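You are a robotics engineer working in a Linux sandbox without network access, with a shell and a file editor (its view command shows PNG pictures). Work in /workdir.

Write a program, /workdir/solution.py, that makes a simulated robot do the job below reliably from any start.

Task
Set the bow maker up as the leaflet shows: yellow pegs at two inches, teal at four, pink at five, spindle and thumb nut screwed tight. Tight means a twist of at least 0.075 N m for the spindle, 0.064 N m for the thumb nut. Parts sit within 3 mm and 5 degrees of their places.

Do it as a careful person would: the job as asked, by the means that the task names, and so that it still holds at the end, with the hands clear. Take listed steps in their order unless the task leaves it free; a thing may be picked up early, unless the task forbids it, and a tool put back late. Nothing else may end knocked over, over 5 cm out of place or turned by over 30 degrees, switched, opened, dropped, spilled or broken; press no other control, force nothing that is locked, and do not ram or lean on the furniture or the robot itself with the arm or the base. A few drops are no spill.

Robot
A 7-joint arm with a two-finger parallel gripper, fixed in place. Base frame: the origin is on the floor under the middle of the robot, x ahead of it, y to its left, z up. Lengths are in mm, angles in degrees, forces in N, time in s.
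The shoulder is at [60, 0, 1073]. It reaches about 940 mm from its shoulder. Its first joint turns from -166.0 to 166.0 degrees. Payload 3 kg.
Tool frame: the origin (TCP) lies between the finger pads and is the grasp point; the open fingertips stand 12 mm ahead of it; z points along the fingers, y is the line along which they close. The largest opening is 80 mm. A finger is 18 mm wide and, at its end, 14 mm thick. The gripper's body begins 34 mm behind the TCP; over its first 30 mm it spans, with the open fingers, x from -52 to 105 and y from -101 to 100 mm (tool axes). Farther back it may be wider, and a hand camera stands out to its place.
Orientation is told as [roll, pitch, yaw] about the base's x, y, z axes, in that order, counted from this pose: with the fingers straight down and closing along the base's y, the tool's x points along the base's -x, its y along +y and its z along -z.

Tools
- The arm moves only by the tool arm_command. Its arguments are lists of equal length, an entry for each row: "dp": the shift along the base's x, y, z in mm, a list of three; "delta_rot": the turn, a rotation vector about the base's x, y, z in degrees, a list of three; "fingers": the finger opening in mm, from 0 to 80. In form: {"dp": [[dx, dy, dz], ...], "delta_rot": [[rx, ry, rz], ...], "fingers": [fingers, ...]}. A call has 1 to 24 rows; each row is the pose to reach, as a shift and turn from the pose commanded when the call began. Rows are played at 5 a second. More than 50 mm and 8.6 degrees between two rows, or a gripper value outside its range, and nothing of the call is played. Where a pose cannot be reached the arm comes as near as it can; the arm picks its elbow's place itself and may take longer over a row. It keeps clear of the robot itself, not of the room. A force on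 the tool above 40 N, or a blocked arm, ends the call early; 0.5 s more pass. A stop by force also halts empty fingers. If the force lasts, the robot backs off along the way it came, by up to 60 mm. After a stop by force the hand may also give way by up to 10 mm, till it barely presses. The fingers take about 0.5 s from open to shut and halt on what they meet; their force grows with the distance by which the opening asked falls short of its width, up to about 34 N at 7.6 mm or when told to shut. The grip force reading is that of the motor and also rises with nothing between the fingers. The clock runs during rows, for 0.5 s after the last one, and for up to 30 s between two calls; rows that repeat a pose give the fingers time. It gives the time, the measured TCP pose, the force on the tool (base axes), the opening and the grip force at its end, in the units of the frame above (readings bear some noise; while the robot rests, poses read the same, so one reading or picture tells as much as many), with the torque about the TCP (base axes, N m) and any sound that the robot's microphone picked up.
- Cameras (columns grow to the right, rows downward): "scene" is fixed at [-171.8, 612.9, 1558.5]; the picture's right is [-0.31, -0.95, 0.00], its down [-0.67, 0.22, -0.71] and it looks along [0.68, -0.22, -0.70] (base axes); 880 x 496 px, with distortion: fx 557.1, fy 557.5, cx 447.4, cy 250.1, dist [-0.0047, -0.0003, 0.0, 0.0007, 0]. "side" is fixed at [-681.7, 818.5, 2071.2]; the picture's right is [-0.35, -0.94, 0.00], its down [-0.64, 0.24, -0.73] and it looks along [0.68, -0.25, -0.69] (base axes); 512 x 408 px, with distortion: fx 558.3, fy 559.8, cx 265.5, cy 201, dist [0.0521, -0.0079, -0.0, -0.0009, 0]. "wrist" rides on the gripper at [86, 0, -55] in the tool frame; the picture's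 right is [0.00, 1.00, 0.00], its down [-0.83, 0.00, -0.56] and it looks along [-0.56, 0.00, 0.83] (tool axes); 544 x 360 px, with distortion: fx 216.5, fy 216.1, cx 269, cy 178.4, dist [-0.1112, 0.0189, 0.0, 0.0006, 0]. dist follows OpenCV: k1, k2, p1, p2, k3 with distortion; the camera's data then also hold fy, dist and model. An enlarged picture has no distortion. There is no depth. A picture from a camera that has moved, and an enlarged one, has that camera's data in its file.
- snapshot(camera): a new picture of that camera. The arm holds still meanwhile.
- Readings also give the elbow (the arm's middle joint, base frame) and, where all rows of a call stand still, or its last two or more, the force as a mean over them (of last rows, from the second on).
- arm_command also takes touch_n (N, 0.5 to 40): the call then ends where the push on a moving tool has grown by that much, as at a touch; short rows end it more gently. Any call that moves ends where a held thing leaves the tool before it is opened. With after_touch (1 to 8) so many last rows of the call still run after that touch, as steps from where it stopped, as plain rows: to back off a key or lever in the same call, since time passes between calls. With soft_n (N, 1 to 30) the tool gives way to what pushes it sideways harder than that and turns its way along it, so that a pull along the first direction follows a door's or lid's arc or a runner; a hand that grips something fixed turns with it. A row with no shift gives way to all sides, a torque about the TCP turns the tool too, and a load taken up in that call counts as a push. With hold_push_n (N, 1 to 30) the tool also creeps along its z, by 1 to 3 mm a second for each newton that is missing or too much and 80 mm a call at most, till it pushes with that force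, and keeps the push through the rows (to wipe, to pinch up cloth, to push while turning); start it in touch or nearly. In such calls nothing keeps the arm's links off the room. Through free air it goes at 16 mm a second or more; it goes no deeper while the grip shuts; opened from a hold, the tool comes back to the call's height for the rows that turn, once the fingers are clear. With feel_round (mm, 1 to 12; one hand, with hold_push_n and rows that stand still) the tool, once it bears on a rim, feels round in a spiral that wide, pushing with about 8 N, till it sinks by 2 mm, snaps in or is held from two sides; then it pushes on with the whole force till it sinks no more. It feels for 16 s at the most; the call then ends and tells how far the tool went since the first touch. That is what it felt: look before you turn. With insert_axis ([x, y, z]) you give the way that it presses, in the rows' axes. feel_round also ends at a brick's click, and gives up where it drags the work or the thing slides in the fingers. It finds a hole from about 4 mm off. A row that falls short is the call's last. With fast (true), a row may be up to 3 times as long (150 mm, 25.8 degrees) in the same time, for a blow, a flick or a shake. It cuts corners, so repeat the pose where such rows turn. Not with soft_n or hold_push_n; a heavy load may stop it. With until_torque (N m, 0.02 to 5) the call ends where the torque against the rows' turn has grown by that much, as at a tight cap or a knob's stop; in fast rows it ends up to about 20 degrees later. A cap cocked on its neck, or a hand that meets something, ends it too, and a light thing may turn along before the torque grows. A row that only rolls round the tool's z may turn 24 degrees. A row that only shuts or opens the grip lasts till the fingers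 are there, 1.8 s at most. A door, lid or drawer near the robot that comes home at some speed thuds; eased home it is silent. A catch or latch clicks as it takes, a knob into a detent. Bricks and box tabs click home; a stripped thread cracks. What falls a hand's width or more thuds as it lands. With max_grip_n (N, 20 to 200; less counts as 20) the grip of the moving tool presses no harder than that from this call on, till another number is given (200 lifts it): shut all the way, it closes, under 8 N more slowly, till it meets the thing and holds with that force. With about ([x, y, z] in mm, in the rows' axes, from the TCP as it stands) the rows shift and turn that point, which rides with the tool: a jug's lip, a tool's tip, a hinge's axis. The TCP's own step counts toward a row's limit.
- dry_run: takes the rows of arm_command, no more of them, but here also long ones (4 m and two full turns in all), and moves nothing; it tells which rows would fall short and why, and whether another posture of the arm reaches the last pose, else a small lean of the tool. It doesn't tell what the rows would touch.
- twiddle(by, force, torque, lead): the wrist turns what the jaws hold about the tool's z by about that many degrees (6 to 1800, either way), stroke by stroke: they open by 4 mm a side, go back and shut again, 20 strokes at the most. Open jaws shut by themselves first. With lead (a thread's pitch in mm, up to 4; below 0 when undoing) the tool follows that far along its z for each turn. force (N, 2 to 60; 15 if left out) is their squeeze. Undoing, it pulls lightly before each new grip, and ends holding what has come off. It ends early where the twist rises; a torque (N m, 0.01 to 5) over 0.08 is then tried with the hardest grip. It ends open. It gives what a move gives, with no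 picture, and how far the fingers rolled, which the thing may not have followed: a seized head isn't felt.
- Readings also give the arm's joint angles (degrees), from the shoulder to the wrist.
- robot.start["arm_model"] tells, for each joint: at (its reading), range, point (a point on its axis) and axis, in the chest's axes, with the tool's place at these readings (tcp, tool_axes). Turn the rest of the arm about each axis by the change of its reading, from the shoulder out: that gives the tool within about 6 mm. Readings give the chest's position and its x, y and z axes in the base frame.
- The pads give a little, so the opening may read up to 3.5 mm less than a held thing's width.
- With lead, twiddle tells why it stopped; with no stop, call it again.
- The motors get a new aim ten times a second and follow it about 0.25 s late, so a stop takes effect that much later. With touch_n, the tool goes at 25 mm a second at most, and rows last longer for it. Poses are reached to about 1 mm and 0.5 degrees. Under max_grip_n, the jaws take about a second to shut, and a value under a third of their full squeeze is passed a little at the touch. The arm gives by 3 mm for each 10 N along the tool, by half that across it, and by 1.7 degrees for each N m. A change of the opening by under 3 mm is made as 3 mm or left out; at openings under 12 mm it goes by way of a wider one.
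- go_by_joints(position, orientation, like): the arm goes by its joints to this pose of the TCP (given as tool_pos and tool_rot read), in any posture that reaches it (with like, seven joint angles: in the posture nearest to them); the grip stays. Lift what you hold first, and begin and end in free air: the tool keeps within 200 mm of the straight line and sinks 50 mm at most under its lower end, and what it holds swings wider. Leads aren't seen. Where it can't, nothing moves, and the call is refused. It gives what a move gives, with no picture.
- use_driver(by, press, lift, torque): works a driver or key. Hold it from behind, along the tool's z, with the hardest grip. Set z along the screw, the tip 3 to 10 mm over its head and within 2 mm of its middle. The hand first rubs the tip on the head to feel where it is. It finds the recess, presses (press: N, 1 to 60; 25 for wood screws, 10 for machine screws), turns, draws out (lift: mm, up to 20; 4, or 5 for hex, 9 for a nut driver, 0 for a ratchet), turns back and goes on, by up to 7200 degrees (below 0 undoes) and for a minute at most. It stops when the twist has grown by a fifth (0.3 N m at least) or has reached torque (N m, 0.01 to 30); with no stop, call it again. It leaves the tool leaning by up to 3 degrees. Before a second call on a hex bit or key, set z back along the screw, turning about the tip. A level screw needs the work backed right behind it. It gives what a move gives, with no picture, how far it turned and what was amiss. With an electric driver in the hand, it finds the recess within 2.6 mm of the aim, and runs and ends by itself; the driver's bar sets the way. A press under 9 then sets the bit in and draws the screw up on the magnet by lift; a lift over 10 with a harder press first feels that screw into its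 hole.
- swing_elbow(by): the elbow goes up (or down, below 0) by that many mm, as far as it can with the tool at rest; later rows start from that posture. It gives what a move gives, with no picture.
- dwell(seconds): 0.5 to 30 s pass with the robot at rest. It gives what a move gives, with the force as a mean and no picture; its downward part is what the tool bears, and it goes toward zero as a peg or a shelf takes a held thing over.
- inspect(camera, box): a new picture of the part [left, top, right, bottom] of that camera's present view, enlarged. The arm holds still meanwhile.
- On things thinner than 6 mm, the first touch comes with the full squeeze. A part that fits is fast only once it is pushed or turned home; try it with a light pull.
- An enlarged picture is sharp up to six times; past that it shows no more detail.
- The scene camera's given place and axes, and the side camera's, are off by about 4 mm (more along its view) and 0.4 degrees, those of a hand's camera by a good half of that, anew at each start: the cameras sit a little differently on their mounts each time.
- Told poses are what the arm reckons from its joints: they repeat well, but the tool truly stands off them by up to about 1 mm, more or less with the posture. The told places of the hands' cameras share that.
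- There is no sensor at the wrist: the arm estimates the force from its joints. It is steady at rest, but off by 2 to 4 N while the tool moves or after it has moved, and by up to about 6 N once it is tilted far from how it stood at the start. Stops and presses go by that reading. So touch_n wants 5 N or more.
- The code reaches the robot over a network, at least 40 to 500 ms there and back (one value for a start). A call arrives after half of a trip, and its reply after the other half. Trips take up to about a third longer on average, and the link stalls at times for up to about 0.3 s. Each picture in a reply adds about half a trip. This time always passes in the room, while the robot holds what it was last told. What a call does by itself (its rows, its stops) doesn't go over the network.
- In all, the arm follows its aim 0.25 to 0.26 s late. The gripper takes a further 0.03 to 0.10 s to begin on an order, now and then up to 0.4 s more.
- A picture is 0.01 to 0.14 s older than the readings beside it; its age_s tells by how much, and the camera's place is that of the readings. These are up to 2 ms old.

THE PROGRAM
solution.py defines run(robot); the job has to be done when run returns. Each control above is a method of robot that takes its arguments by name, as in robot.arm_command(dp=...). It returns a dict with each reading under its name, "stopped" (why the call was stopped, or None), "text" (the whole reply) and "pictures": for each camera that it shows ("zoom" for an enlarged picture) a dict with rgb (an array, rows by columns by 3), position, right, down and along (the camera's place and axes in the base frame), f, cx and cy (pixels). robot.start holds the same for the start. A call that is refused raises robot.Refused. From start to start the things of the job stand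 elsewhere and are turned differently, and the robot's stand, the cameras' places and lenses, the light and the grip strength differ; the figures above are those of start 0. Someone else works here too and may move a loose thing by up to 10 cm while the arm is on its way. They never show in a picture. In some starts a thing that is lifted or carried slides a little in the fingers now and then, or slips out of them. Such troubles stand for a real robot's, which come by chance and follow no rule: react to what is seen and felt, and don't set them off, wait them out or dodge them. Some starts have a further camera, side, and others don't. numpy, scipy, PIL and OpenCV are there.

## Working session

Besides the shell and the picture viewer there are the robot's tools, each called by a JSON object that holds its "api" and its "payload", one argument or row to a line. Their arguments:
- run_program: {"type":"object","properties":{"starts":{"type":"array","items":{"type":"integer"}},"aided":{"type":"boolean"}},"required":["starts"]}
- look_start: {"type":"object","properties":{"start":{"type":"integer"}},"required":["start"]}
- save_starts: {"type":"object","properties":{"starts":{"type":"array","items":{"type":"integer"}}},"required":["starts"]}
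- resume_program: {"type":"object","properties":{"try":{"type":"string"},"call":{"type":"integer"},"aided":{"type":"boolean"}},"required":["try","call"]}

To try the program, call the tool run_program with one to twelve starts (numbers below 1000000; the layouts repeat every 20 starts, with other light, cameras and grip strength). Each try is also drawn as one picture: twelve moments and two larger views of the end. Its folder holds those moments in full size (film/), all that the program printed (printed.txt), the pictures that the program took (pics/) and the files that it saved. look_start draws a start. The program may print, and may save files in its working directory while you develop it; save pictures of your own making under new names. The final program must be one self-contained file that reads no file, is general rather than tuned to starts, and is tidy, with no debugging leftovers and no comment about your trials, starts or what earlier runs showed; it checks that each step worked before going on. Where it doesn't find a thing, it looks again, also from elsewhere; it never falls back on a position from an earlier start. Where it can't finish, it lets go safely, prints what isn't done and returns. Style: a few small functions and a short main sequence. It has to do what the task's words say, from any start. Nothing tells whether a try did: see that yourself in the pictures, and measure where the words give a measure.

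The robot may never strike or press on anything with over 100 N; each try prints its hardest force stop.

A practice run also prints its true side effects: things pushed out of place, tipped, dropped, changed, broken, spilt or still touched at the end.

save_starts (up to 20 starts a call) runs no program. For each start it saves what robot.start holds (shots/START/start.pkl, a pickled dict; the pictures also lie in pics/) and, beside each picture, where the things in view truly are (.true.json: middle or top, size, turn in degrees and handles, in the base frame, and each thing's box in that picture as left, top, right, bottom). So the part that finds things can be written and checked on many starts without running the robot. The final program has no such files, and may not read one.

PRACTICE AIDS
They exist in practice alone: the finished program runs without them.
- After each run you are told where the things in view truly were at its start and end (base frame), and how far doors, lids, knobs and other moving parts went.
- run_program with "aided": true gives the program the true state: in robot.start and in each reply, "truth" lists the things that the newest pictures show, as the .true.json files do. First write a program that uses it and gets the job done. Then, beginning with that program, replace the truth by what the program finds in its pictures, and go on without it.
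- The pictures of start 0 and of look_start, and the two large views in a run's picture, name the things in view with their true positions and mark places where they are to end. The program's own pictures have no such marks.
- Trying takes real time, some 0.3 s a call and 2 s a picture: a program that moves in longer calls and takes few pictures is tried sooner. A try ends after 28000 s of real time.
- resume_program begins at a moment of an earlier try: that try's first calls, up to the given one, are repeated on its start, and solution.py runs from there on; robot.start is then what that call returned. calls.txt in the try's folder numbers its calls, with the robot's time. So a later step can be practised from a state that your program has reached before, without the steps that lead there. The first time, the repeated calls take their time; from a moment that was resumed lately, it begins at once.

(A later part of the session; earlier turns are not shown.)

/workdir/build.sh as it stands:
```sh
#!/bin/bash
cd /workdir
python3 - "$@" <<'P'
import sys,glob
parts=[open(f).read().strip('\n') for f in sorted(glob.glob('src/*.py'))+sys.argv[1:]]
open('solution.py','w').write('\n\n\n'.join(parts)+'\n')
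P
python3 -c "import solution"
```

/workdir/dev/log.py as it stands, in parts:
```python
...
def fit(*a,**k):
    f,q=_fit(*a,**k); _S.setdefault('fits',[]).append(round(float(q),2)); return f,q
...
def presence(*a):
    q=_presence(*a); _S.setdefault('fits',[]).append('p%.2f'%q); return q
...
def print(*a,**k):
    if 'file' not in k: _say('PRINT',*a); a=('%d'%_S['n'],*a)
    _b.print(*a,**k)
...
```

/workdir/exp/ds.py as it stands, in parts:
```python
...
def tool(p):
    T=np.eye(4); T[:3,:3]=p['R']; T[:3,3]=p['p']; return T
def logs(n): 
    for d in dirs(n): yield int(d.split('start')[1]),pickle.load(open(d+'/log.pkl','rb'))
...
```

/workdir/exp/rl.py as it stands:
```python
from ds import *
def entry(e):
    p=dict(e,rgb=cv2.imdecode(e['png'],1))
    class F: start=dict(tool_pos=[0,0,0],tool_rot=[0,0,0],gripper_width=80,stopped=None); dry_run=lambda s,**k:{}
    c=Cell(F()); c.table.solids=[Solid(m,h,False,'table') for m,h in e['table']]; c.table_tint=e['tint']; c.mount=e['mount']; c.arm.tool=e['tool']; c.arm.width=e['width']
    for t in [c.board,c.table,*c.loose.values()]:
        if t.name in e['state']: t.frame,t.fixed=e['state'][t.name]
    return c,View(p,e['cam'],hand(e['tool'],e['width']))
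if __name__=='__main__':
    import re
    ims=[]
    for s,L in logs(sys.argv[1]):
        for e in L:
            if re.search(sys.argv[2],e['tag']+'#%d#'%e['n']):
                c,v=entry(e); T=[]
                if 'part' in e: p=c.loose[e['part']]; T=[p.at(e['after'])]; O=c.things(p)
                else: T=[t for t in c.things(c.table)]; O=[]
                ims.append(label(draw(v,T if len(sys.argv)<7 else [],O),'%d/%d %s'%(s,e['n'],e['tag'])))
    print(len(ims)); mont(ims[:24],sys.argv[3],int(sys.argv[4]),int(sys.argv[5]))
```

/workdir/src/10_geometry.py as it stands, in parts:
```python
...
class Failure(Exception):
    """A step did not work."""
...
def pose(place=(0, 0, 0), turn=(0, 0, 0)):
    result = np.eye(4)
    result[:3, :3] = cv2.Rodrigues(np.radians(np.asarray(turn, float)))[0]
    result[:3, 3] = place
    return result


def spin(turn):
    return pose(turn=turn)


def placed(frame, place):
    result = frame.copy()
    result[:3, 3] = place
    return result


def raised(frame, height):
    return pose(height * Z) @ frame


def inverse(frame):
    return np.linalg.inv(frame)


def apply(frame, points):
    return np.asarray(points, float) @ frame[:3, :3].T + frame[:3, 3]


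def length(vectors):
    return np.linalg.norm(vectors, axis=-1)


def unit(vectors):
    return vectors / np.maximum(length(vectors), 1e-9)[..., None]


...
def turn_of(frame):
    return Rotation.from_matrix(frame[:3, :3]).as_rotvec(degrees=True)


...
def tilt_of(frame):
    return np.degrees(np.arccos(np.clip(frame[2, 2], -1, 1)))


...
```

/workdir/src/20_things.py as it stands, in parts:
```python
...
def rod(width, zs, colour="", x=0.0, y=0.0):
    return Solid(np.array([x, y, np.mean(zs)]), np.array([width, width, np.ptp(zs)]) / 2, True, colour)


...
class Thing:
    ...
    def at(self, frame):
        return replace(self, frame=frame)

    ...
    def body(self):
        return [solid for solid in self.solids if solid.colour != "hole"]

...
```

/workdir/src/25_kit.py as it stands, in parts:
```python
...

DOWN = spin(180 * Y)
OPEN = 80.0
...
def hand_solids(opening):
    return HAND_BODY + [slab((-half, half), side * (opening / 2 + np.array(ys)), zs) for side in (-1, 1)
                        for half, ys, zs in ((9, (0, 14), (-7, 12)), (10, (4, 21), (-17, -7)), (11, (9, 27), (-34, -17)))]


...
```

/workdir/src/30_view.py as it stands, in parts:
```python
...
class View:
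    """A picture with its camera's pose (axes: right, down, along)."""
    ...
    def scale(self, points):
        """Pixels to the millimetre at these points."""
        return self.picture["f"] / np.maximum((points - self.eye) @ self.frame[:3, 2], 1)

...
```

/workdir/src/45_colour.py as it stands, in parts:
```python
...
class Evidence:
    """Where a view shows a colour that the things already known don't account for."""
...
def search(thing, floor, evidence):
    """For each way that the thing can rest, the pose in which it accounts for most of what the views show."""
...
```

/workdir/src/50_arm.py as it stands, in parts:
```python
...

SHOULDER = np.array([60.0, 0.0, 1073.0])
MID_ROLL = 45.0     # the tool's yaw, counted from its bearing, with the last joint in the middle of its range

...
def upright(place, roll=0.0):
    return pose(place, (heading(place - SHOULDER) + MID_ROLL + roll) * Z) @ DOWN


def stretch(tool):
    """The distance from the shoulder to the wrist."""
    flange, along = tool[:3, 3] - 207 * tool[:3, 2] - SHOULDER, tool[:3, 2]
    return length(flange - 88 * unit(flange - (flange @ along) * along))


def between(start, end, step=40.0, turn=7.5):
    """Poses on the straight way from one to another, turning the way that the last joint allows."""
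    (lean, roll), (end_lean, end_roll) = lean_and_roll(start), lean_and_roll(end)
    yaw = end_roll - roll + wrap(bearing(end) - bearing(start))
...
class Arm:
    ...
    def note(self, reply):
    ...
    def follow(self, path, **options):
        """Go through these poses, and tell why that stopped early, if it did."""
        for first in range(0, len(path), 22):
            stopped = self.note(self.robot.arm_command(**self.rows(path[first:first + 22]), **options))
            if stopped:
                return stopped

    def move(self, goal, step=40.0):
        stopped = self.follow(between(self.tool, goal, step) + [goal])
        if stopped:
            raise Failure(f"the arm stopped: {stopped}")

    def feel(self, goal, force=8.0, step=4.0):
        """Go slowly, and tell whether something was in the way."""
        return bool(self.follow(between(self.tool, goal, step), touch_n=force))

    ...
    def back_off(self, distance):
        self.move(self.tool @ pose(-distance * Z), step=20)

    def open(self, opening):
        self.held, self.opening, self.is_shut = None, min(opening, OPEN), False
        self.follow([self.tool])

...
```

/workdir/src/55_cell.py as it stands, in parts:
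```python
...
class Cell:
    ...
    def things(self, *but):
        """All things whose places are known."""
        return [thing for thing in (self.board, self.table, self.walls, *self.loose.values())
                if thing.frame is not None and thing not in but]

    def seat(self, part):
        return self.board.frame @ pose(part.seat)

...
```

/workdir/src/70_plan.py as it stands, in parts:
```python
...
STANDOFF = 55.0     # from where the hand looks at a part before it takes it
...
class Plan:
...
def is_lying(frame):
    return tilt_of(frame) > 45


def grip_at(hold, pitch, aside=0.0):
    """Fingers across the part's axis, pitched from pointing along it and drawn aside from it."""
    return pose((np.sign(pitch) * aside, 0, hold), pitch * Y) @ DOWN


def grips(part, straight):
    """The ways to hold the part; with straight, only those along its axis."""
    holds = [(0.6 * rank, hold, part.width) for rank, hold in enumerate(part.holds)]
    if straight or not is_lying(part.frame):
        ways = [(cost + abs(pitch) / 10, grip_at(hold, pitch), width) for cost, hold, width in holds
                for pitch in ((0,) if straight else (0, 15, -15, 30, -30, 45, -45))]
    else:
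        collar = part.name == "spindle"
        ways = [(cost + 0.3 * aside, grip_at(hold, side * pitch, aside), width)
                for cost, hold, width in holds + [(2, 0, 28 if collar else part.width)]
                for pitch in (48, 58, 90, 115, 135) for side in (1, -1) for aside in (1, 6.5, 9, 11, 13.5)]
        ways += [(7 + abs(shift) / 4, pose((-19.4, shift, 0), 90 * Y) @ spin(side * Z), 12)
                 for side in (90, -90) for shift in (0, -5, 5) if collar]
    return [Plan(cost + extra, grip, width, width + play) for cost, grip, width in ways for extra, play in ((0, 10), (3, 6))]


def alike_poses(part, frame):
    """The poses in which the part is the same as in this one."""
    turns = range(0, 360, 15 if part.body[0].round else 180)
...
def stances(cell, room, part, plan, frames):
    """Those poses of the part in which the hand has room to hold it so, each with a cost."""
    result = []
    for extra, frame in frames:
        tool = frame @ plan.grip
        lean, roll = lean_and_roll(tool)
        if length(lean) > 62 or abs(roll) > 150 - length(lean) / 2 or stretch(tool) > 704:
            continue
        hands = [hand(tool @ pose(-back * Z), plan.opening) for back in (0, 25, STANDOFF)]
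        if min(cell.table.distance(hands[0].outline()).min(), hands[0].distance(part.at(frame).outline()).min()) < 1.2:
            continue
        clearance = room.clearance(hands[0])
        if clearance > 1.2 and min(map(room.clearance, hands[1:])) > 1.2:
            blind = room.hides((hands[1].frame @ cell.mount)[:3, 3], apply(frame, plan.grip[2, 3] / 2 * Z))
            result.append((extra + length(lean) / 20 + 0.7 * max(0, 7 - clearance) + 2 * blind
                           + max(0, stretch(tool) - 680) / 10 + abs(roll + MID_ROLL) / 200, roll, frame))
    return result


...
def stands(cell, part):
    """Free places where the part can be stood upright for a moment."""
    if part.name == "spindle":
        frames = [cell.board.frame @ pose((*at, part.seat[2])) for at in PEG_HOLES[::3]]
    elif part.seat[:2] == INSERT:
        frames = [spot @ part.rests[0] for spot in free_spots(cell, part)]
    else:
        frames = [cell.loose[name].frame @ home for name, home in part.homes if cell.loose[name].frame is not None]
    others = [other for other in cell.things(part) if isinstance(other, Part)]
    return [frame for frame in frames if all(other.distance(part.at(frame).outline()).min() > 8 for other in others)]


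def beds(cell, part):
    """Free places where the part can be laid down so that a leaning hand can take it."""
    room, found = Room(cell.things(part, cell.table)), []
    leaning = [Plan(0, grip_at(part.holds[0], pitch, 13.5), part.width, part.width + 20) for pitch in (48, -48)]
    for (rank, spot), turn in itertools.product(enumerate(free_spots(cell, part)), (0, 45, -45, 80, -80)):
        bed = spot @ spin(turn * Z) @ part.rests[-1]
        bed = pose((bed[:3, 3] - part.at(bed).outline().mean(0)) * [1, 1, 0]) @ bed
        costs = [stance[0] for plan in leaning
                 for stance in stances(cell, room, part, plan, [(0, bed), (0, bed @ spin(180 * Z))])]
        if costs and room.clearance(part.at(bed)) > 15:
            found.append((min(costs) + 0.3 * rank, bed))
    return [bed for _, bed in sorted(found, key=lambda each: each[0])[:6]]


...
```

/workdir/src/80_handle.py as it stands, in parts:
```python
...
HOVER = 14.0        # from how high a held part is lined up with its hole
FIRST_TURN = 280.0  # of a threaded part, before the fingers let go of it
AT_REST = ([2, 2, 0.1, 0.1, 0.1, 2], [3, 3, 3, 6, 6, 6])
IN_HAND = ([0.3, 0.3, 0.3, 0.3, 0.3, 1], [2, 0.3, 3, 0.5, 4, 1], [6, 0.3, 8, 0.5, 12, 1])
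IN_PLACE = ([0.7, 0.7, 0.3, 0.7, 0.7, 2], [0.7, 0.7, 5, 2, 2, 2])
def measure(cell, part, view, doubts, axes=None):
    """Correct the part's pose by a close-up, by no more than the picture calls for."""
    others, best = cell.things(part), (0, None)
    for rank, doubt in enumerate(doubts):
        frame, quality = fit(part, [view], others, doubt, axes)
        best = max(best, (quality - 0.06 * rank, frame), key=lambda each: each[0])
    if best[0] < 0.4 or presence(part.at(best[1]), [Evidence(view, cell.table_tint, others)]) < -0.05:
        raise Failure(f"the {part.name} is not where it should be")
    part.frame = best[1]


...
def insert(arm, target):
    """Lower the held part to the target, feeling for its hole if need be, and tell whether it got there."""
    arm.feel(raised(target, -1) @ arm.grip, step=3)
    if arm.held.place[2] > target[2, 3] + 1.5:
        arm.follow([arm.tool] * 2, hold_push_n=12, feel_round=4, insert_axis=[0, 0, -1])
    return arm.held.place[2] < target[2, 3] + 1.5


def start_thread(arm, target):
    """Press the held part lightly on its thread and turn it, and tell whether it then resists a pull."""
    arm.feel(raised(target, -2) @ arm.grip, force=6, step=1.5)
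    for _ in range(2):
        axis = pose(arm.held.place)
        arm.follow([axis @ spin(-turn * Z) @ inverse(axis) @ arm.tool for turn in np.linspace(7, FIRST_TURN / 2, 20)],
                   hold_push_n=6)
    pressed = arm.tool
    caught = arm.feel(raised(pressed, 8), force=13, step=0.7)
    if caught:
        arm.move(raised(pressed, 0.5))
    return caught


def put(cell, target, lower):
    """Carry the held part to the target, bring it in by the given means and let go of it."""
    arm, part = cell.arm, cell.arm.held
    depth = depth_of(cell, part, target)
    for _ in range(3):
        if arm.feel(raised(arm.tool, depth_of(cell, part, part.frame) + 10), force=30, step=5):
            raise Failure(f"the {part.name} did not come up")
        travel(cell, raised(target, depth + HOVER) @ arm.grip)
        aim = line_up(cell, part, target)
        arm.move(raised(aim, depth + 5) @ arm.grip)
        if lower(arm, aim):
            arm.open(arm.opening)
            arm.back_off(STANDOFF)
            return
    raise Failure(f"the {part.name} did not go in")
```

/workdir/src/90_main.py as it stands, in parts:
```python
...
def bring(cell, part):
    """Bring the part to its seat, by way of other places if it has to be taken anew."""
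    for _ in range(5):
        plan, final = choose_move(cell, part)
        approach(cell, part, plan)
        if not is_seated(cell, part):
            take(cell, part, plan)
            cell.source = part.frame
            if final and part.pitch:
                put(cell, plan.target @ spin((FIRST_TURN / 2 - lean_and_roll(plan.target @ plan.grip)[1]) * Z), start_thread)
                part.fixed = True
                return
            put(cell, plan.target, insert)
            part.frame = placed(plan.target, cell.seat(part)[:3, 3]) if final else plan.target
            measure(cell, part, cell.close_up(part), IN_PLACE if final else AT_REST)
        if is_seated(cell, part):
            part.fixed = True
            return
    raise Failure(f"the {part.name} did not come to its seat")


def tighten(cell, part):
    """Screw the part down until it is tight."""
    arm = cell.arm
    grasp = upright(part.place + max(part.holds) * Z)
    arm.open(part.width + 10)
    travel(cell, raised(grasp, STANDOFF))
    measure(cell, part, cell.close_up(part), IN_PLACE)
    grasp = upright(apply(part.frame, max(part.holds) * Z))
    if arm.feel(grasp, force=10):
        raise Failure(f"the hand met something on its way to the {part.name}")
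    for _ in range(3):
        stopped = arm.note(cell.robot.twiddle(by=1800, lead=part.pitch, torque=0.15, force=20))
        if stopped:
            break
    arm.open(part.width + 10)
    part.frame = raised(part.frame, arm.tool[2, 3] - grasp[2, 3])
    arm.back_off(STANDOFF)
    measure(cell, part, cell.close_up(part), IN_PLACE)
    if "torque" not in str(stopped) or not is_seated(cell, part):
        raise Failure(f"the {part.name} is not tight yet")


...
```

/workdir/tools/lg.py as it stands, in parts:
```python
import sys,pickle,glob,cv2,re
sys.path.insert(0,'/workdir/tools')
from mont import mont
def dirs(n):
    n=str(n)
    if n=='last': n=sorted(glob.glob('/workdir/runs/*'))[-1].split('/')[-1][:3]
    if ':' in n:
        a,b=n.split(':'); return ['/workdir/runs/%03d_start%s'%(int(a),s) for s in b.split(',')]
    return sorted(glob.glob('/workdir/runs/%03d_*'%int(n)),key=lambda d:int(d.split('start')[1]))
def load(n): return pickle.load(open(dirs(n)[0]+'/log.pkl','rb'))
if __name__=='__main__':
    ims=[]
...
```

{"api": "resume_program", "payload": {
  "try": "014_start0",
  "call": 27,
  "aided": true
}}

```text
start 0: the program ran to its end; ended at 53 s after 25 calls; force stops 0; side effects: none; picture: runs/015_start0/film.png
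truly, at the start (base frame, mm): tall dowel middle [773.0, 233.0, 799.0], turned -54.0 degrees; tall dowel middle [797.0, 199.0, 799.0], turned -54.0 degrees; loop peg middle [737.0, 207.0, 775.0], turned -54.0 degrees; loop peg middle [691.0, 122.0, 775.0], turned -54.0 degrees; loop peg middle [702.0, 181.0, 775.0], turned -54.0 degrees; loop peg middle [762.0, 173.0, 775.0], turned -54.0 degrees; loop peg middle [666.0, 156.0, 775.0], turned -54.0 degrees; loop peg middle [726.0, 147.0, 775.0], turned -54.0 degrees; ribbon guide middle [231.0, 578.0, 785.0], turned 81.0 degrees; cork washer middle [224.0, 533.0, 766.0], turned -9.0 degrees; dotted ribbon reel middle [299.0, 354.0, 760.0], turned -161.0 degrees; wooden disc middle [411.0, 354.0, 745.0], turned -150.0 degrees; spindle middle [396.0, 771.0, 750.0], turned 173.0 degrees; thumb nut middle [463.0, 302.0, 747.0], turned -130.0 degrees; peg block middle [732.0, 177.0, 748.0], turned -54.0 degrees
truly, at the end (base frame, mm): tall dowel middle [773.0, 233.0, 799.0], turned -54.0 degrees; tall dowel middle [797.0, 199.0, 799.0], turned -54.0 degrees; loop peg middle [737.0, 207.0, 775.0], turned -54.0 degrees; loop peg middle [691.0, 122.0, 775.0], turned -54.0 degrees; loop peg middle [702.0, 181.0, 775.0], turned -54.0 degrees; loop peg middle [762.0, 173.0, 775.0], turned -54.0 degrees; loop peg middle [666.0, 156.0, 775.0], turned -54.0 degrees; loop peg middle [726.0, 147.0, 775.0], turned -54.0 degrees; ribbon guide middle [231.0, 578.0, 785.0], turned 81.0 degrees; cork washer middle [224.0, 533.0, 766.0], turned -9.0 degrees; dotted ribbon reel middle [299.0, 354.0, 760.0], turned -161.0 degrees; wooden disc middle [411.0, 354.0, 745.0], turned -150.0 degrees; spindle middle [396.0, 771.0, 750.0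], turned 173.0 degrees; thumb nut middle [463.0, 302.0, 747.0], turned -130.0 degrees; peg block middle [732.0, 177.0, 748.0], turned -54.0 degrees; leaflet middle [733.0, 505.0, 888.0], turned -42.0 degrees
r638 o38 s-20 ro-51 S455 | 14:r627 o40 s-21 ro-82 S442 | 15:r627 o40 s-21 ro-82 S460 
    row 7, 8, 9, 11, 12, 13, 14, 15 (row 7: joint 6 at its end (1 is at the shoulder); short by 44.0 mm and 0.0 degrees; another posture of the arm reaches the last pose)
1:r605 o7 s3 ro11 S499 | 2:r599 o15 s4 ro31 S459 | 3:r616 o24 s2 ro50 S450 | 4:r654 o33 s-2 ro68 S475 | 5:r710 o40 s-8 ro88 S529 | 6:r780 o45 s-15 ro109 S604 | 7:r819 o46 s-14 ro111 S653 | 8:r819 o46 s-14 ro111 S629 | 9:r756 o39 s2 ro98 S569 | 10:r699 o28 s19 ro86 S531 | 11:r651 o14 s35 ro75 S528 | 12:r614 o-2 s47 ro62 S559 | 13:r614 o-2 s47 ro62 S566 
    row 7, 8, 9, 10, 11, 12, 13 (row 7: the arm is stretched; short by 32.0 mm and 0.0 degrees; another posture of the arm reaches the last pose)
1:r605 o7 s3 ro11 S499 | 2:r599 o15 s4 ro31 S459 | 3:r616 o24 s2 ro50 S450 | 4:r654 o33 s-2 ro68 S475 | 5:r710 o40 s-8 ro88 S529 | 6:r780 o45 s-15 ro109 S604 | 7:r819 o46 s-14 ro111 S653 | 8:r819 o46 s-14 ro111 S629 | 9:r782 o41 s-17 ro78 S596 | 10:r747 o36 s-20 ro45 S567 | 11:r714 o32 s-23 ro12 S541 | 12:r683 o29 s-27 ro-20 S517 | 13:r655 o26 s-30 ro-52 S497 | 14:r630 o24 s-34 ro-85 S478 | 15:r608 o23 s-39 ro-117 S462 | 16:r608 o23 s-39 ro-117 S474 
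    row 7, 8, 9, 11, 12, 13, 14, 15, 16 (row 7: the arm is stretched; short by 32.0 mm and 0.0 degrees; another posture of the arm reaches the last pose)
1:r606 o7 s3 ro11 S501 | 2:r603 o15 s4 ro31 S463 | 3:r622 o24 s2 ro50 S456 | 4:r662 o33 s-2 ro68 S482 | 5:r719 o40 s-8 ro88 S537 | 6:r790 o46 s-15 ro110 S613 | 7:r830 o46 s-14 ro111 S662 | 8:r830 o46 s-14 ro111 S639 | 9:r771 o33 s1 ro104 S592 | 10:r716 o17 s17 ro98 S575 | 11:r666 o0 s32 ro91 S590 | 12:r621 o-19 s41 ro82 S627 | 13:r621 o-19 s41 ro82 S633 
    row 7, 8, 9, 10, 11, 12, 13 (row 7: joint 6 at its end (1 is at the shoulder); short by 44.0 mm and 0.0 degrees; another posture of the arm reaches the last pose)
1:r604 o7 s3 ro11 S498 | 2:r597 o15 s4 ro31 S457 | 3:r613 o24 s2 ro50 S447 | 4:r650 o33 s-2 ro68 S471 | 5:r705 o40 s-8 ro88 S524 | 6:r774 o45 s-15 ro109 S598 | 7:r813 o46 s-14 ro110 S647 | 8:r813 o46 s-14 ro110 S623 | 9:r777 o41 s-17 ro77 S591 | 10:r743 o36 s-20 ro44 S562 | 11:r710 o32 s-23 ro12 S536 | 12:r680 o29 s-27 ro-20 S514 | 13:r653 o26 s-31 ro-53 S494 | 14:r628 o24 s-35 ro-85 S476 | 15:r606 o22 s-39 ro-117 S460 | 16:r606 o22 s-39 ro-117 S472 
    row 7, 8, 9, 11, 12, 13, 14, 15, 16 (row 7: the arm is stretched; short by 24.0 mm and 0.0 degrees; another posture of the arm reaches the last pose)
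```

```bash
cd /workdir; cat > exp/u1.py <<'P'
from rl import *
rng=np.random.default_rng(1)
for s,L in logs(14):
    for e in [e for e in L if e.get('part')=='cork washer'][:3]:
        c,v=entry(e); p=c.loose[e['part']]; O=c.things(p); A=e['tool']
        v2=View(v.picture,v.frame,v.hand); k=int(v.scale(p.place)*1.2)*2+1; v2.rgb=cv2.medianBlur(v.picture['rgb'],k).astype(np.float32)
        for name,vv in(('raw',v),('med',v2)):
            D=AT_REST if e['kind']=='rest' else IN_HAND
            ref,q=fit(p,[vv],O,D[0],A); out='%.2f'%q
            for d in D[1:]:
                E=[];Q=[]
                for i in range(6):
                    ch=rng.normal(size=6)*d*.7; piv=placed(A,ref[:3,3]); f,q=fit(p.at(piv@pose(ch[:3],ch[3:])@inverse(piv)@ref),[vv],O,d,A); E.append(np.r_[(f-ref)[:3,3]@A[:3,:3],tilt_of(inverse(ref)@f)]); Q.append(q)
                out+=' | %s q%.2f'%(np.abs(E).max(0).round(1),np.mean(Q))
            out+=' off4: %.2f'%fit(p.at(pose(4*A[:3,2])@ref),[vv],O,IN_HAND[0],A)[1]
            print(s,e['kind'],name,out)
P
python3 exp/u1.py
```

```text
0 rest raw 0.83 | [2.3 0.7 3.2 7. ] q0.80 off4: 0.50
0 rest med 0.67 | [1.3 0.1 2.  1. ] q0.68 off4: 0.28
0 rest raw 0.83 | [0.8 0.1 1.3 1.8] q0.84 off4: 0.45
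0 rest med 0.57 | [1.7 0.4 2.7 6.2] q0.59 off4: 0.24
0 hand raw 0.80 | [0.8 0.1 0.6 0.7] q0.80 | [7.3 0.4 5.3 5.4] q0.73 off4: 0.54
0 hand med 0.64 | [0.8 0.1 0.6 1.3] q0.64 | [1.8 0.2 1.5 1.4] q0.63 off4: 0.38
1 rest raw 0.81 | [1.8 0.1 2.2 3.3] q0.81 off4: 0.48
1 rest med 0.50 | [0.9 0.1 1.2 2.9] q0.53 off4: 0.17
1 hand raw 0.77 | [1.3 0.1 0.8 3.2] q0.82 | [ 4.5  0.4  3.3 22.8] q0.77 off4: 0.60
1 hand med 0.58 | [1.5 0.2 1.  1.9] q0.65 | [2.5 0.2 1.8 1.1] q0.66 off4: 0.42
1 hand raw 0.71 | [2.4 0.2 1.6 1.1] q0.76 | [3.  0.3 2.2 1.1] q0.76 off4: 0.56
1 hand med 0.57 | [2.1 0.2 1.4 1.1] q0.60 | [ 6.7  0.4  8.9 33.3] q0.50 off4: 0.38
2 rest raw 0.79 | [1.7 0.3 2.5 2.1] q0.79 off4: 0.49
2 rest med 0.54 | [2.9 0.8 3.  8.9] q0.49 off4: 0.23
2 hand raw 0.63 | [2.5 0.3 1.5 0.8] q0.74 | [4.5 0.3 3.1 1.4] q0.73 off4: 0.55
2 hand med 0.43 | [2.6 0.2 1.6 3.6] q0.52 | [ 3.8  0.3 14.2  1. ] q0.47 off4: 0.43
2 hand raw 0.66 | [2.3 0.2 1.3 1.6] q0.74 | [ 9.1  0.3  1.8 24. ] q0.69 off4: 0.52
2 hand med 0.55 | [2.4 0.1 1.5 1.2] q0.62 | [ 6.5  0.3 11.7 30.6] q0.58 off4: 0.38
```

```bash
cd /workdir; cat > tools/ed.py <<'P'
import glob
def sub(f,a,b):
    f=glob.glob('/workdir/src/%s*'%f)[0] if '/' not in f else f
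    s=open(f).read(); assert s.count(a)==1,(f,s.count(a),a); open(f,'w').write(s.replace(a,b))
def fn(f,name,new):
    """replace a top-level function"""
    import re
    f=glob.glob('/workdir/src/%s*'%f)[0]; s=open(f).read()
    m=re.search(r'^def %s\(.*?(?=\n\n\n|\n*\Z)'%name,s,re.S|re.M); assert m,name
    open(f,'w').write(s[:m.start()]+new.strip('\n')+s[m.end():])
P
python3 - <<'P'
import sys; sys.path.insert(0,'tools')
from ed import *
fn('25','hand','''
def wrist_of(tool):
    """Where the forearm ends, in the tool's axes."""
    return 88 * unit(apply(inverse(tool), SHOULDER) * [1, 1, 0]) - 207 * Z


def hand(tool, opening):
    x, y, z = wrist_of(tool)
    return Thing("hand", [*hand_solids(round(opening)), rod(116, (z - 30, z + 30), "", x, y)], tool)
''')
sub('25','DOWN = spin(180 * Y)','SHOULDER = np.array([60.0, 0.0, 1073.0])\nDOWN = spin(180 * Y)')
sub('50','SHOULDER = np.array([60.0, 0.0, 1073.0])\n','')
fn('50','stretch','''
def stretch(tool):
    return length(apply(tool, wrist_of(tool)) - SHOULDER)


def outward_lean(tool):
    """How far the fingers point away from the robot. From about 30 degrees on, the wrist may flip over."""
    return np.degrees(np.arcsin(tool[:2, 2] @ unit((tool[:3, 3] - SHOULDER)[:2])))
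''')
sub('50','''        if stopped:
            raise Failure(f"the arm stopped: {stopped}")''','''        miss = inverse(goal) @ self.tool
        if stopped or length(miss[:3, 3]) > 6 or length(turn_of(miss)) > 3:
            raise Failure(f"the arm stopped short: {stopped or 'out of reach'}")''')
fn('70','grips','''
def grips(part, straight):
    """The ways to hold the part; with straight, only those along its axis."""
    holds = [(0.6 * rank, hold, part.width) for rank, hold in enumerate(part.holds)]
    if straight or not is_lying(part.frame):
        ways = [(cost + abs(pitch) / 10, pose(hold * Z, pitch * Y) @ DOWN, width) for cost, hold, width in holds
                for pitch in ((0,) if straight else (0, 15, -15, 30, -30, 45, -45))]
    else:
        collar = part.name == "spindle"
        bites = (12, 7, 4.7, 3.7) if part.body[0].round else (4.7, 1.7)
        ways = [(cost + 12 / bite, grip_from_aside(hold, side * pitch, bite), width)
                for cost, hold, width in holds + [(2, 0, 28 if collar else part.width)]
                for pitch in (48, 58, 75, 90, 115, 135) for side in (1, -1) for bite in bites]
        ways += [(7 + abs(shift) / 4, pose((-19.4, shift, 0), 90 * Y) @ spin(side * Z), 12)
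                 for side in (90, -90) for shift in (0, -5, 5) if collar]
    return [Plan(cost + extra, grip, width, width + play)
            for cost, grip, width in ways for extra, play in ((0, 10), (3, 6))]
''')
fn('70','grip_at','''
def grip_from_aside(hold, pitch, bite):
    """Fingers pitched from pointing along the part's axis, with their tips reaching past it by the bite."""
    reach = abs(spin(pitch * Y)[0, :3]) @ [9, 0, 12]
    return pose((np.sign(pitch) * (reach - bite), 0, hold), pitch * Y) @ DOWN
''')
sub('70','grip_at(part.holds[0], pitch, 13.5)','grip_from_aside(part.holds[0], pitch, 1.7)')
sub('70','''            result.append((extra + length(lean) / 20 + 0.7 * max(0, 7 - clearance) + 2 * blind
                           + max(0, stretch(tool) - 680) / 10 + abs(roll + MID_ROLL) / 200, roll, frame))''','''            strain = (length(lean) / 20 + abs(roll + MID_ROLL) / 200 + max(0, stretch(tool) - 680) / 10
                      + max(0, outward_lean(tool) - 25) / 5)
            result.append((extra + strain + 0.7 * max(0, 7 - clearance) + 2 * blind, roll, frame))''')
sub('70','(0, 45, -45, 80, -80))','(30, -30, 60, -60, 90, -90, 125, -125))')
sub('70','PEG_HOLES[::3]','PEG_HOLES[1::2]')
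sub('80','FIRST_TURN = 280.0','FIRST_TURN = 220.0')
sub('80','IN_HAND = ([0.3, 0.3, 0.3, 0.3, 0.3, 1],','IN_HAND = ([0.6, 0.3, 0.5, 0.3, 0.4, 1],')
sub('80','if best[0] < 0.4 or presence(part.at(best[1]), [Evidence(view, cell.table_tint, others)]) < -0.05:','if best[0] < 0.5:')
sub('80','''np.linspace(7, FIRST_TURN / 2, 20)],
                   hold_push_n=6)
    pressed = arm.tool
    caught = arm.feel(raised(pressed, 8), force=13, step=0.7)
    if caught:
        arm.move(raised(pressed, 0.5))
    return caught''','''np.linspace(7, FIRST_TURN / 2, 15)],
                   hold_push_n=6)
    pressed = arm.tool
    arm.follow(between(pressed, raised(pressed, 5), step=1))
    return arm.tool[2, 3] < pressed[2, 3] + 1.5''')
sub('80','''            arm.open(arm.opening)
            arm.back_off(STANDOFF)
            return''','''            arm.open(arm.opening)
            part.frame = aim
            arm.back_off(STANDOFF)
            return''')
sub('90','''            part.frame = placed(plan.target, cell.seat(part)[:3, 3]) if final else plan.target
''','''            if final:
                part.frame = placed(part.frame, cell.seat(part)[:3, 3])
''')
sub('90','''    for _ in range(3):
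        stopped = arm.note(cell.robot.twiddle(by=1800, lead=part.pitch, torque=0.15, force=20))
        if stopped:
            break''','''    for _ in range(6):
        reply = cell.robot.twiddle(by=1000, lead=part.pitch, torque=0.11, force=40)
        tight = arm.note(reply) and reply["fingers rolled"] < 120
        if tight:
            break''')
sub('90','if "torque" not in str(stopped) or not is_seated','if not tight or not is_seated')
sub('90','upright(part.place + max(part.holds) * Z)','upright(part.place + max(part.holds) * Z, 70)')
sub('90','upright(apply(part.frame, max(part.holds) * Z))','upright(apply(part.frame, max(part.holds) * Z), 70)')
P
time python3 exp/t9.py 12:1,3,5,6 9 > v/o1.txt & cd /workdir; python3 exp/t9.py 12:8,10,12,14 9; wait; cat v/o1.txt
```

```text
8 missing [] ['spindle'] 16
    s c7.1 g-8,0 17/-81>17/83 z829 | s c8.0 g8,38 40/-124>58/-115 z837 38
10 missing [] ['spindle'] 17
    s c10.6 g-19,0 16/24>7/134 z820 | s c9.8 g-11,50 49/22>48/-115 z850 30
12 missing [] ['spindle'] 17
    s c8.5 g-19,0 16/-30>7/-15 z805 | s c9.1 g-10,38 49/55>48/23 z838 35
14 missing [] ['spindle'] 15
    s c8.2 g-19,0 7/-60>7/-15 z805 | s c9.0 g-10,50 39/48>58/42 z849 28
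1 missing [] ['spindle'] 16
    s c5.6 g7,38 8/-68>8/-109 z788 | s c10.0 g-11,50 49/54>48/82 z849 30
3 missing [] ['spindle'] 14
    s c5.1 g0,0 8/25>8/-105 z785 | s c9.8 g-10,38 49/58>48/21 z837 30
5 missing [] ['spindle'] 15
    s c5.6 g-8,38 17/-82>17/79 z803 | s c9.3 g-10,50 39/57>58/28 z850 34
6 missing [] ['spindle'] 15
    s c4.3 g5,24 8/-75>8/-12 z788 | s c9.4 g8,38 40/-1>57/5 z838 33
real	3m6.822s
user	3m4.980s
sys	0m0.669s
```

```bash
cd /workdir
./build.sh dev/log.py
```

```text
(no output)
```

{"api": "run_program", "payload": {
  "starts": [0,3,4,7,10,11],
  "aided": true
}}

```text
start 0: the program ran to its end; ended at 1460 s after 540 calls; force stops 0; side effects: none; picture: runs/016_start0/film.png
truly, at the start (base frame, mm): tall dowel middle [773.0, 233.0, 799.0], turned -54.0 degrees; tall dowel middle [797.0, 199.0, 799.0], turned -54.0 degrees; loop peg middle [737.0, 207.0, 775.0], turned -54.0 degrees; loop peg middle [691.0, 122.0, 775.0], turned -54.0 degrees; loop peg middle [702.0, 181.0, 775.0], turned -54.0 degrees; loop peg middle [762.0, 173.0, 775.0], turned -54.0 degrees; loop peg middle [666.0, 156.0, 775.0], turned -54.0 degrees; loop peg middle [726.0, 147.0, 775.0], turned -54.0 degrees; ribbon guide middle [231.0, 578.0, 785.0], turned 81.0 degrees; cork washer middle [224.0, 533.0, 766.0], turned -9.0 degrees; dotted ribbon reel middle [299.0, 354.0, 760.0], turned -161.0 degrees; wooden disc middle [411.0, 354.0, 745.0], turned -150.0 degrees; spindle middle [396.0, 771.0, 750.0], turned 173.0 degrees; thumb nut middle [463.0, 302.0, 747.0], turned -130.0 degrees; peg block middle [732.0, 177.0, 748.0], turned -54.0 degrees
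truly, at the end (base frame, mm): tall dowel middle [777.0, 235.0, 799.0], turned -41.0 degrees; tall dowel middle [787.0, 201.0, 799.0], turned -51.0 degrees; loop peg middle [734.0, 212.0, 775.0], turned -52.0 degrees; loop peg middle [690.0, 124.0, 775.0], turned -52.0 degrees; loop peg middle [699.0, 184.0, 775.0], turned -52.0 degrees; loop peg middle [760.0, 178.0, 775.0], turned -52.0 degrees; loop peg middle [664.0, 157.0, 775.0], turned -52.0 degrees; loop peg middle [725.0, 151.0, 775.0], turned -52.0 degrees; ribbon guide middle [433.0, 486.0, 787.0], turned 135.0 degrees; cork washer middle [398.0, 522.0, 776.0], turned -165.0 degrees; dotted ribbon reel middle [398.0, 522.0, 798.0], turned -162.0 degrees; wooden disc middle [398.0, 522.0, 823.0], turned -135.0 degrees; spindle middle [397.0, 522.0, 798.0], turned -75.0 degrees; thumb nut middle [397.0, 522.0, 837.0], turned -1.0 degrees; leaflet middle [733.0, 505.0, 888.0], turned -42.0 degrees; spindle block middle [230.0, 576.0, 756.0], turned -9.0 degrees
261 the far dowel did not go in
314 the far dowel did not go in
365 the far dowel did not go in
416 the far dowel did not go in
470 the far dowel did not go in
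522 the far dowel did not go in
538 Not done: far dowel, near dowel, left yellow peg, right yellow peg, left teal peg, right teal peg, left pink peg, right pink peg

start 3: the program ran to its end; ended at 1577 s after 662 calls; force stops 0; side effects: none; picture: runs/016_start3/film.png
truly, at the start (base frame, mm): tall dowel middle [777.0, 314.0, 799.0], turned -59.0 degrees; tall dowel middle [799.0, 278.0, 799.0], turned -59.0 degrees; loop peg middle [739.0, 292.0, 775.0], turned -59.0 degrees; loop peg middle [686.0, 210.0, 775.0], turned -59.0 degrees; loop peg middle [702.0, 269.0, 775.0], turned -59.0 degrees; loop peg middle [761.0, 256.0, 775.0], turned -59.0 degrees; loop peg middle [664.0, 246.0, 775.0], turned -59.0 degrees; loop peg middle [723.0, 233.0, 775.0], turned -59.0 degrees; ribbon guide middle [302.0, 730.0, 785.0], turned 82.0 degrees; cork washer middle [296.0, 685.0, 766.0], turned -8.0 degrees; dotted ribbon reel middle [649.0, 501.0, 760.0], turned 107.0 degrees; wooden disc middle [355.0, 394.0, 745.0], turned -122.0 degrees; spindle middle [410.0, 656.0, 751.0], turned -65.0 degrees; thumb nut middle [506.0, 315.0, 747.0], turned -52.0 degrees
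truly, at the end (base frame, mm): tall dowel middle [774.0, 318.0, 799.0], turned -48.0 degrees; tall dowel middle [797.0, 282.0, 799.0], turned -58.0 degrees; loop peg middle [737.0, 294.0, 775.0], turned -58.0 degrees; loop peg middle [685.0, 211.0, 775.0], turned -58.0 degrees; loop peg middle [700.0, 271.0, 775.0], turned -58.0 degrees; loop peg middle [760.0, 258.0, 775.0], turned -58.0 degrees; loop peg middle [663.0, 247.0, 775.0], turned -58.0 degrees; loop peg middle [722.0, 235.0, 775.0], turned -58.0 degrees; ribbon guide middle [433.0, 557.0, 787.0], turned 135.0 degrees; cork washer middle [397.0, 592.0, 776.0], turned -164.0 degrees; dotted ribbon reel middle [397.0, 593.0, 798.0], turned 64.0 degrees; wooden disc middle [398.0, 593.0, 823.0], turned -123.0 degrees; spindle middle [397.0, 593.0, 798.0], turned 45.0 degrees; thumb nut middle [397.0, 593.0, 838.0], turned 67.0 degrees; leaflet middle [753.0, 562.0, 888.0], turned -44.0 degrees; peg block middle [730.0, 265.0, 748.0], turned -58.0 degrees
46 the spindle is not where it should be
223 the arm stopped short: out of reach
270 the arm stopped short: out of reach
315 the ribbon guide did not go in
355 the arm stopped short: out of reach
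438 the far dowel did not go in
490 the far dowel did not go in
501 the arm stopped short: out of reach
546 the far dowel did not go in
599 the far dowel did not go in
651 the far dowel did not go in
660 Not done: far dowel, near dowel, left yellow peg, right yellow peg, left teal peg, right teal peg, left pink peg, right pink peg

start 4: the program ran to its end; ended at 453 s after 274 calls; force stops 0; side effects: none; picture: runs/016_start4/film.png
truly, at the start (base frame, mm): tall dowel middle [641.0, 200.0, 799.0], turned -49.0 degrees; tall dowel middle [669.0, 169.0, 799.0], turned -49.0 degrees; loop peg middle [608.0, 171.0, 775.0], turned -49.0 degrees; loop peg middle [569.0, 82.0, 775.0], turned -49.0 degrees; loop peg middle [575.0, 142.0, 775.0], turned -49.0 degrees; loop peg middle [635.0, 140.0, 775.0], turned -49.0 degrees; loop peg middle [541.0, 114.0, 775.0], turned -49.0 degrees; loop peg middle [602.0, 111.0, 775.0], turned -49.0 degrees; ribbon guide middle [250.0, 608.0, 785.0], turned 48.0 degrees; cork washer middle [219.0, 574.0, 766.0], turned -42.0 degrees; dotted ribbon reel middle [198.0, 472.0, 760.0], turned 123.0 degrees; wooden disc middle [506.0, 464.0, 745.0], turned 118.0 degrees; spindle middle [172.0, 704.0, 750.0], turned -131.0 degrees; thumb nut middle [369.0, 348.0, 747.0], turned 73.0 degrees; spindle block middle [249.0, 607.0, 756.0], turned -42.0 degrees; leaflet middle [597.0, 543.0, 888.0], turned -46.0 degrees
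truly, at the end (base frame, mm): tall dowel middle [641.0, 200.0, 799.0], turned -49.0 degrees; tall dowel middle [669.0, 169.0, 799.0], turned -49.0 degrees; loop peg middle [608.0, 171.0, 775.0], turned -49.0 degrees; loop peg middle [569.0, 82.0, 775.0], turned -49.0 degrees; loop peg middle [575.0, 142.0, 775.0], turned -49.0 degrees; loop peg middle [635.0, 140.0, 775.0], turned -49.0 degrees; loop peg middle [541.0, 114.0, 775.0], turned -49.0 degrees; loop peg middle [602.0, 111.0, 775.0], turned -49.0 degrees; ribbon guide middle [250.0, 608.0, 785.0], turned 48.0 degrees; cork washer middle [219.0, 574.0, 766.0], turned -42.0 degrees; dotted ribbon reel middle [198.0, 472.0, 760.0], turned 123.0 degrees; wooden disc middle [506.0, 464.0, 745.0], turned 118.0 degrees; spindle middle [574.0, 357.0, 763.0], turned -63.0 degrees; thumb nut middle [369.0, 348.0, 747.0], turned 73.0 degrees; leaflet middle [597.0, 543.0, 888.0], turned -46.0 degrees; spindle block middle [249.0, 607.0, 756.0], turned -42.0 degrees
169 the spindle is not where it should be
202 there is no room to take the spindle
216 there is no room to take the spindle
242 there is no room to take the spindle
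256 there is no room to take the spindle
270 there is no room to take the spindle
272 Not done: spindle, cork washer, reel, wooden disc, thumb nut, ribbon guide, far dowel, near dowel, left yellow peg, right yellow peg, left teal peg, right teal peg, left pink peg, right pink peg

start 7: the program crashed; ended at 161 s after 82 calls; force stops 0; side effects: none; picture: runs/016_start7/film.png
truly, at the start (base frame, mm): tall dowel middle [708.0, 253.0, 799.0], turned -42.0 degrees; tall dowel middle [740.0, 225.0, 799.0], turned -42.0 degrees; loop peg middle [679.0, 220.0, 775.0], turned -42.0 degrees; loop peg middle [652.0, 126.0, 775.0], turned -42.0 degrees; loop peg middle [650.0, 187.0, 775.0], turned -42.0 degrees; loop peg middle [711.0, 192.0, 775.0], turned -42.0 degrees; loop peg middle [621.0, 154.0, 775.0], turned -42.0 degrees; loop peg middle [681.0, 159.0, 775.0], turned -42.0 degrees; ribbon guide middle [272.0, 662.0, 785.0], turned 25.0 degrees; cork washer middle [230.0, 642.0, 766.0], turned -65.0 degrees; dotted ribbon reel middle [450.0, 605.0, 760.0], turned 9.0 degrees; wooden disc middle [629.0, 456.0, 745.0], turned -59.0 degrees; spindle middle [541.0, 548.0, 750.0], turned 92.0 degrees; thumb nut middle [422.0, 355.0, 747.0], turned -170.0 degrees; peg block middle [680.0, 190.0, 748.0], turned -42.0 degrees; leaflet middle [637.0, 612.0, 888.0], turned -45.0 degrees
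truly, at the end (base frame, mm): tall dowel middle [708.0, 253.0, 799.0], turned -42.0 degrees; tall dowel middle [740.0, 225.0, 799.0], turned -42.0 degrees; loop peg middle [679.0, 220.0, 775.0], turned -42.0 degrees; loop peg middle [652.0, 126.0, 775.0], turned -42.0 degrees; loop peg middle [650.0, 187.0, 775.0], turned -42.0 degrees; loop peg middle [711.0, 192.0, 775.0], turned -42.0 degrees; loop peg middle [621.0, 154.0, 775.0], turned -42.0 degrees; loop peg middle [681.0, 159.0, 775.0], turned -42.0 degrees; ribbon guide middle [272.0, 662.0, 785.0], turned 25.0 degrees; cork washer middle [230.0, 642.0, 766.0], turned -65.0 degrees; dotted ribbon reel middle [450.0, 605.0, 760.0], turned 9.0 degrees; wooden disc middle [629.0, 456.0, 745.0], turned -59.0 degrees; spindle middle [569.0, 360.0, 797.0], turned -168.0 degrees; thumb nut middle [422.0, 355.0, 747.0], turned -170.0 degrees; peg block middle [680.0, 190.0, 748.0], turned -42.0 degrees; leaflet middle [637.0, 612.0, 888.0], turned -45.0 degrees
64 the arm stopped short: out of reach
67 the arm stopped short: out of reach
70 the arm stopped short: out of reach
73 the arm stopped short: out of reach
76 the arm stopped short: out of reach
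79 the arm stopped short: out of reach
81 Not done: spindle, cork washer, reel, wooden disc, thumb nut, ribbon guide, far dowel, near dowel, left yellow peg, right yellow peg, left teal peg, right teal peg, left pink peg, right pink peg
Traceback (most recent call last):
  File "solution.py", line 1354, in run
    try: _run(_Proxy(robot))
         ~~~~^^^^^^^^^^^^^^^
  File "solution.py", line 1279, in run
    travel(cell, over_board(cell, -50, -140, 240))
    ~~~~~~^^^^^^^^^^^^^^^^^^^^^^^^^^^^^^^^^^^^^^^^
  File "solution.py", line 758, in travel
    arm.move(stop)
    ~~~~~~~~^^^^^^
  File "solution.py", line 660, in move
    raise Failure(f"the arm stopped short: {stopped or 'out of reach'}")
<run_path>.Failure: the arm stopped short: out of reach

start 10: the program crashed; ended at 154 s after 93 calls; force stops 0; side effects: none; picture: runs/016_start10/film.png
truly, at the start (base frame, mm): tall dowel middle [620.0, 232.0, 799.0], turned -27.0 degrees; tall dowel middle [657.0, 213.0, 799.0], turned -27.0 degrees; loop peg middle [600.0, 193.0, 775.0], turned -27.0 degrees; loop peg middle [598.0, 95.0, 775.0], turned -27.0 degrees; loop peg middle [581.0, 153.0, 775.0], turned -27.0 degrees; loop peg middle [638.0, 174.0, 775.0], turned -27.0 degrees; loop peg middle [561.0, 114.0, 775.0], turned -27.0 degrees; loop peg middle [618.0, 135.0, 775.0], turned -27.0 degrees; ribbon guide middle [258.0, 679.0, 785.0], turned 56.0 degrees; cork washer middle [232.0, 641.0, 766.0], turned -34.0 degrees; dotted ribbon reel middle [340.0, 305.0, 760.0], turned 18.0 degrees; wooden disc middle [421.0, 244.0, 745.0], turned 1.0 degrees; spindle middle [297.0, 578.0, 750.0], turned -19.0 degrees; thumb nut middle [463.0, 178.0, 747.0], turned -97.0 degrees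; peg block middle [609.0, 164.0, 748.0], turned -27.0 degrees; leaflet middle [532.0, 623.0, 888.0], turned -45.0 degrees
truly, at the end (base frame, mm): tall dowel middle [620.0, 232.0, 799.0], turned -27.0 degrees; tall dowel middle [657.0, 213.0, 799.0], turned -27.0 degrees; loop peg middle [600.0, 193.0, 775.0], turned -27.0 degrees; loop peg middle [598.0, 95.0, 775.0], turned -27.0 degrees; loop peg middle [581.0, 153.0, 775.0], turned -27.0 degrees; loop peg middle [638.0, 174.0, 775.0], turned -27.0 degrees; loop peg middle [561.0, 114.0, 775.0], turned -27.0 degrees; loop peg middle [618.0, 135.0, 775.0], turned -27.0 degrees; ribbon guide middle [258.0, 679.0, 785.0], turned 56.0 degrees; cork washer middle [232.0, 641.0, 766.0], turned -34.0 degrees; dotted ribbon reel middle [340.0, 305.0, 760.0], turned 18.0 degrees; wooden disc middle [421.0, 244.0, 745.0], turned 1.0 degrees; spindle middle [389.0, 467.0, 797.0], turned 147.0 degrees; thumb nut middle [463.0, 178.0, 747.0], turned -97.0 degrees; leaflet middle [532.0, 623.0, 888.0], turned -45.0 degrees; spindle block middle [256.0, 677.0, 756.0], turned -34.0 degrees
46 the spindle is not where it should be
78 the arm stopped short: out of reach
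81 the arm stopped short: out of reach
84 the arm stopped short: out of reach
87 the arm stopped short: out of reach
90 the arm stopped short: out of reach
92 Not done: spindle, cork washer, reel, wooden disc, thumb nut, ribbon guide, far dowel, near dowel, left yellow peg, right yellow peg, left teal peg, right teal peg, left pink peg, right pink peg
Traceback (most recent call last):
  File "solution.py", line 1354, in run
    try: _run(_Proxy(robot))
         ~~~~^^^^^^^^^^^^^^^
  File "solution.py", line 1279, in run
    travel(cell, over_board(cell, -50, -140, 240))
    ~~~~~~^^^^^^^^^^^^^^^^^^^^^^^^^^^^^^^^^^^^^^^^
  File "solution.py", line 758, in travel
    arm.move(stop)
    ~~~~~~~~^^^^^^
  File "solution.py", line 660, in move
    raise Failure(f"the arm stopped short: {stopped or 'out of reach'}")
<run_path>.Failure: the arm stopped short: out of reach

start 11: the program ran to its end; ended at 1547 s after 610 calls; force stops 0; side effects: none; picture: runs/016_start11/film.png
truly, at the start (base frame, mm): tall dowel middle [825.0, 266.0, 799.0], turned -33.0 degrees; tall dowel middle [860.0, 244.0, 799.0], turned -33.0 degrees; loop peg middle [801.0, 229.0, 775.0], turned -33.0 degrees; loop peg middle [789.0, 133.0, 775.0], turned -33.0 degrees; loop peg middle [777.0, 192.0, 775.0], turned -33.0 degrees; loop peg middle [836.0, 207.0, 775.0], turned -33.0 degrees; loop peg middle [753.0, 155.0, 775.0], turned -33.0 degrees; loop peg middle [813.0, 170.0, 775.0], turned -33.0 degrees; ribbon guide middle [270.0, 472.0, 785.0], turned 68.0 degrees; cork washer middle [254.0, 429.0, 766.0], turned -22.0 degrees; dotted ribbon reel middle [377.0, 278.0, 760.0], turned -156.0 degrees; wooden disc middle [593.0, 96.0, 745.0], turned -131.0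 degrees; spindle middle [485.0, 526.0, 750.0], turned 17.0 degrees; thumb nut middle [476.0, 233.0, 747.0], turned -140.0 degrees; spindle block middle [270.0, 470.0, 756.0], turned -22.0 degrees
truly, at the end (base frame, mm): tall dowel middle [820.0, 270.0, 799.0], turned -16.0 degrees; tall dowel middle [850.0, 244.0, 799.0], turned -28.0 degrees; loop peg middle [792.0, 225.0, 775.0], turned -28.0 degrees; loop peg middle [787.0, 128.0, 775.0], turned -28.0 degrees; loop peg middle [771.0, 187.0, 775.0], turned -28.0 degrees; loop peg middle [829.0, 205.0, 775.0], turned -29.0 degrees; loop peg middle [750.0, 148.0, 775.0], turned -28.0 degrees; loop peg middle [808.0, 167.0, 775.0], turned -28.0 degrees; ribbon guide middle [433.0, 415.0, 787.0], turned 135.0 degrees; cork washer middle [397.0, 451.0, 776.0], turned 179.0 degrees; dotted ribbon reel middle [397.0, 451.0, 798.0], turned -157.0 degrees; wooden disc middle [398.0, 451.0, 823.0], turned -71.0 degrees; spindle middle [397.0, 451.0, 798.0], turned 129.0 degrees; thumb nut middle [397.0, 451.0, 837.0], turned -2.0 degrees; spindle block middle [269.0, 469.0, 756.0], turned -22.0 degrees; leaflet middle [638.0, 528.0, 888.0], turned -42.0 degrees
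40 the spindle slipped out of the fingers
228 the ribbon guide did not go in
285 the ribbon guide did not go in
342 the ribbon guide did not go in
432 the far dowel did not go in
484 the far dowel did not go in
535 the far dowel did not go in
587 the far dowel did not go in
603 the arm stopped short: out of reach
606 the arm stopped short: out of reach
608 Not done: far dowel, near dowel, left yellow peg, right yellow peg, left teal peg, right teal peg, left pink peg, right pink peg
```

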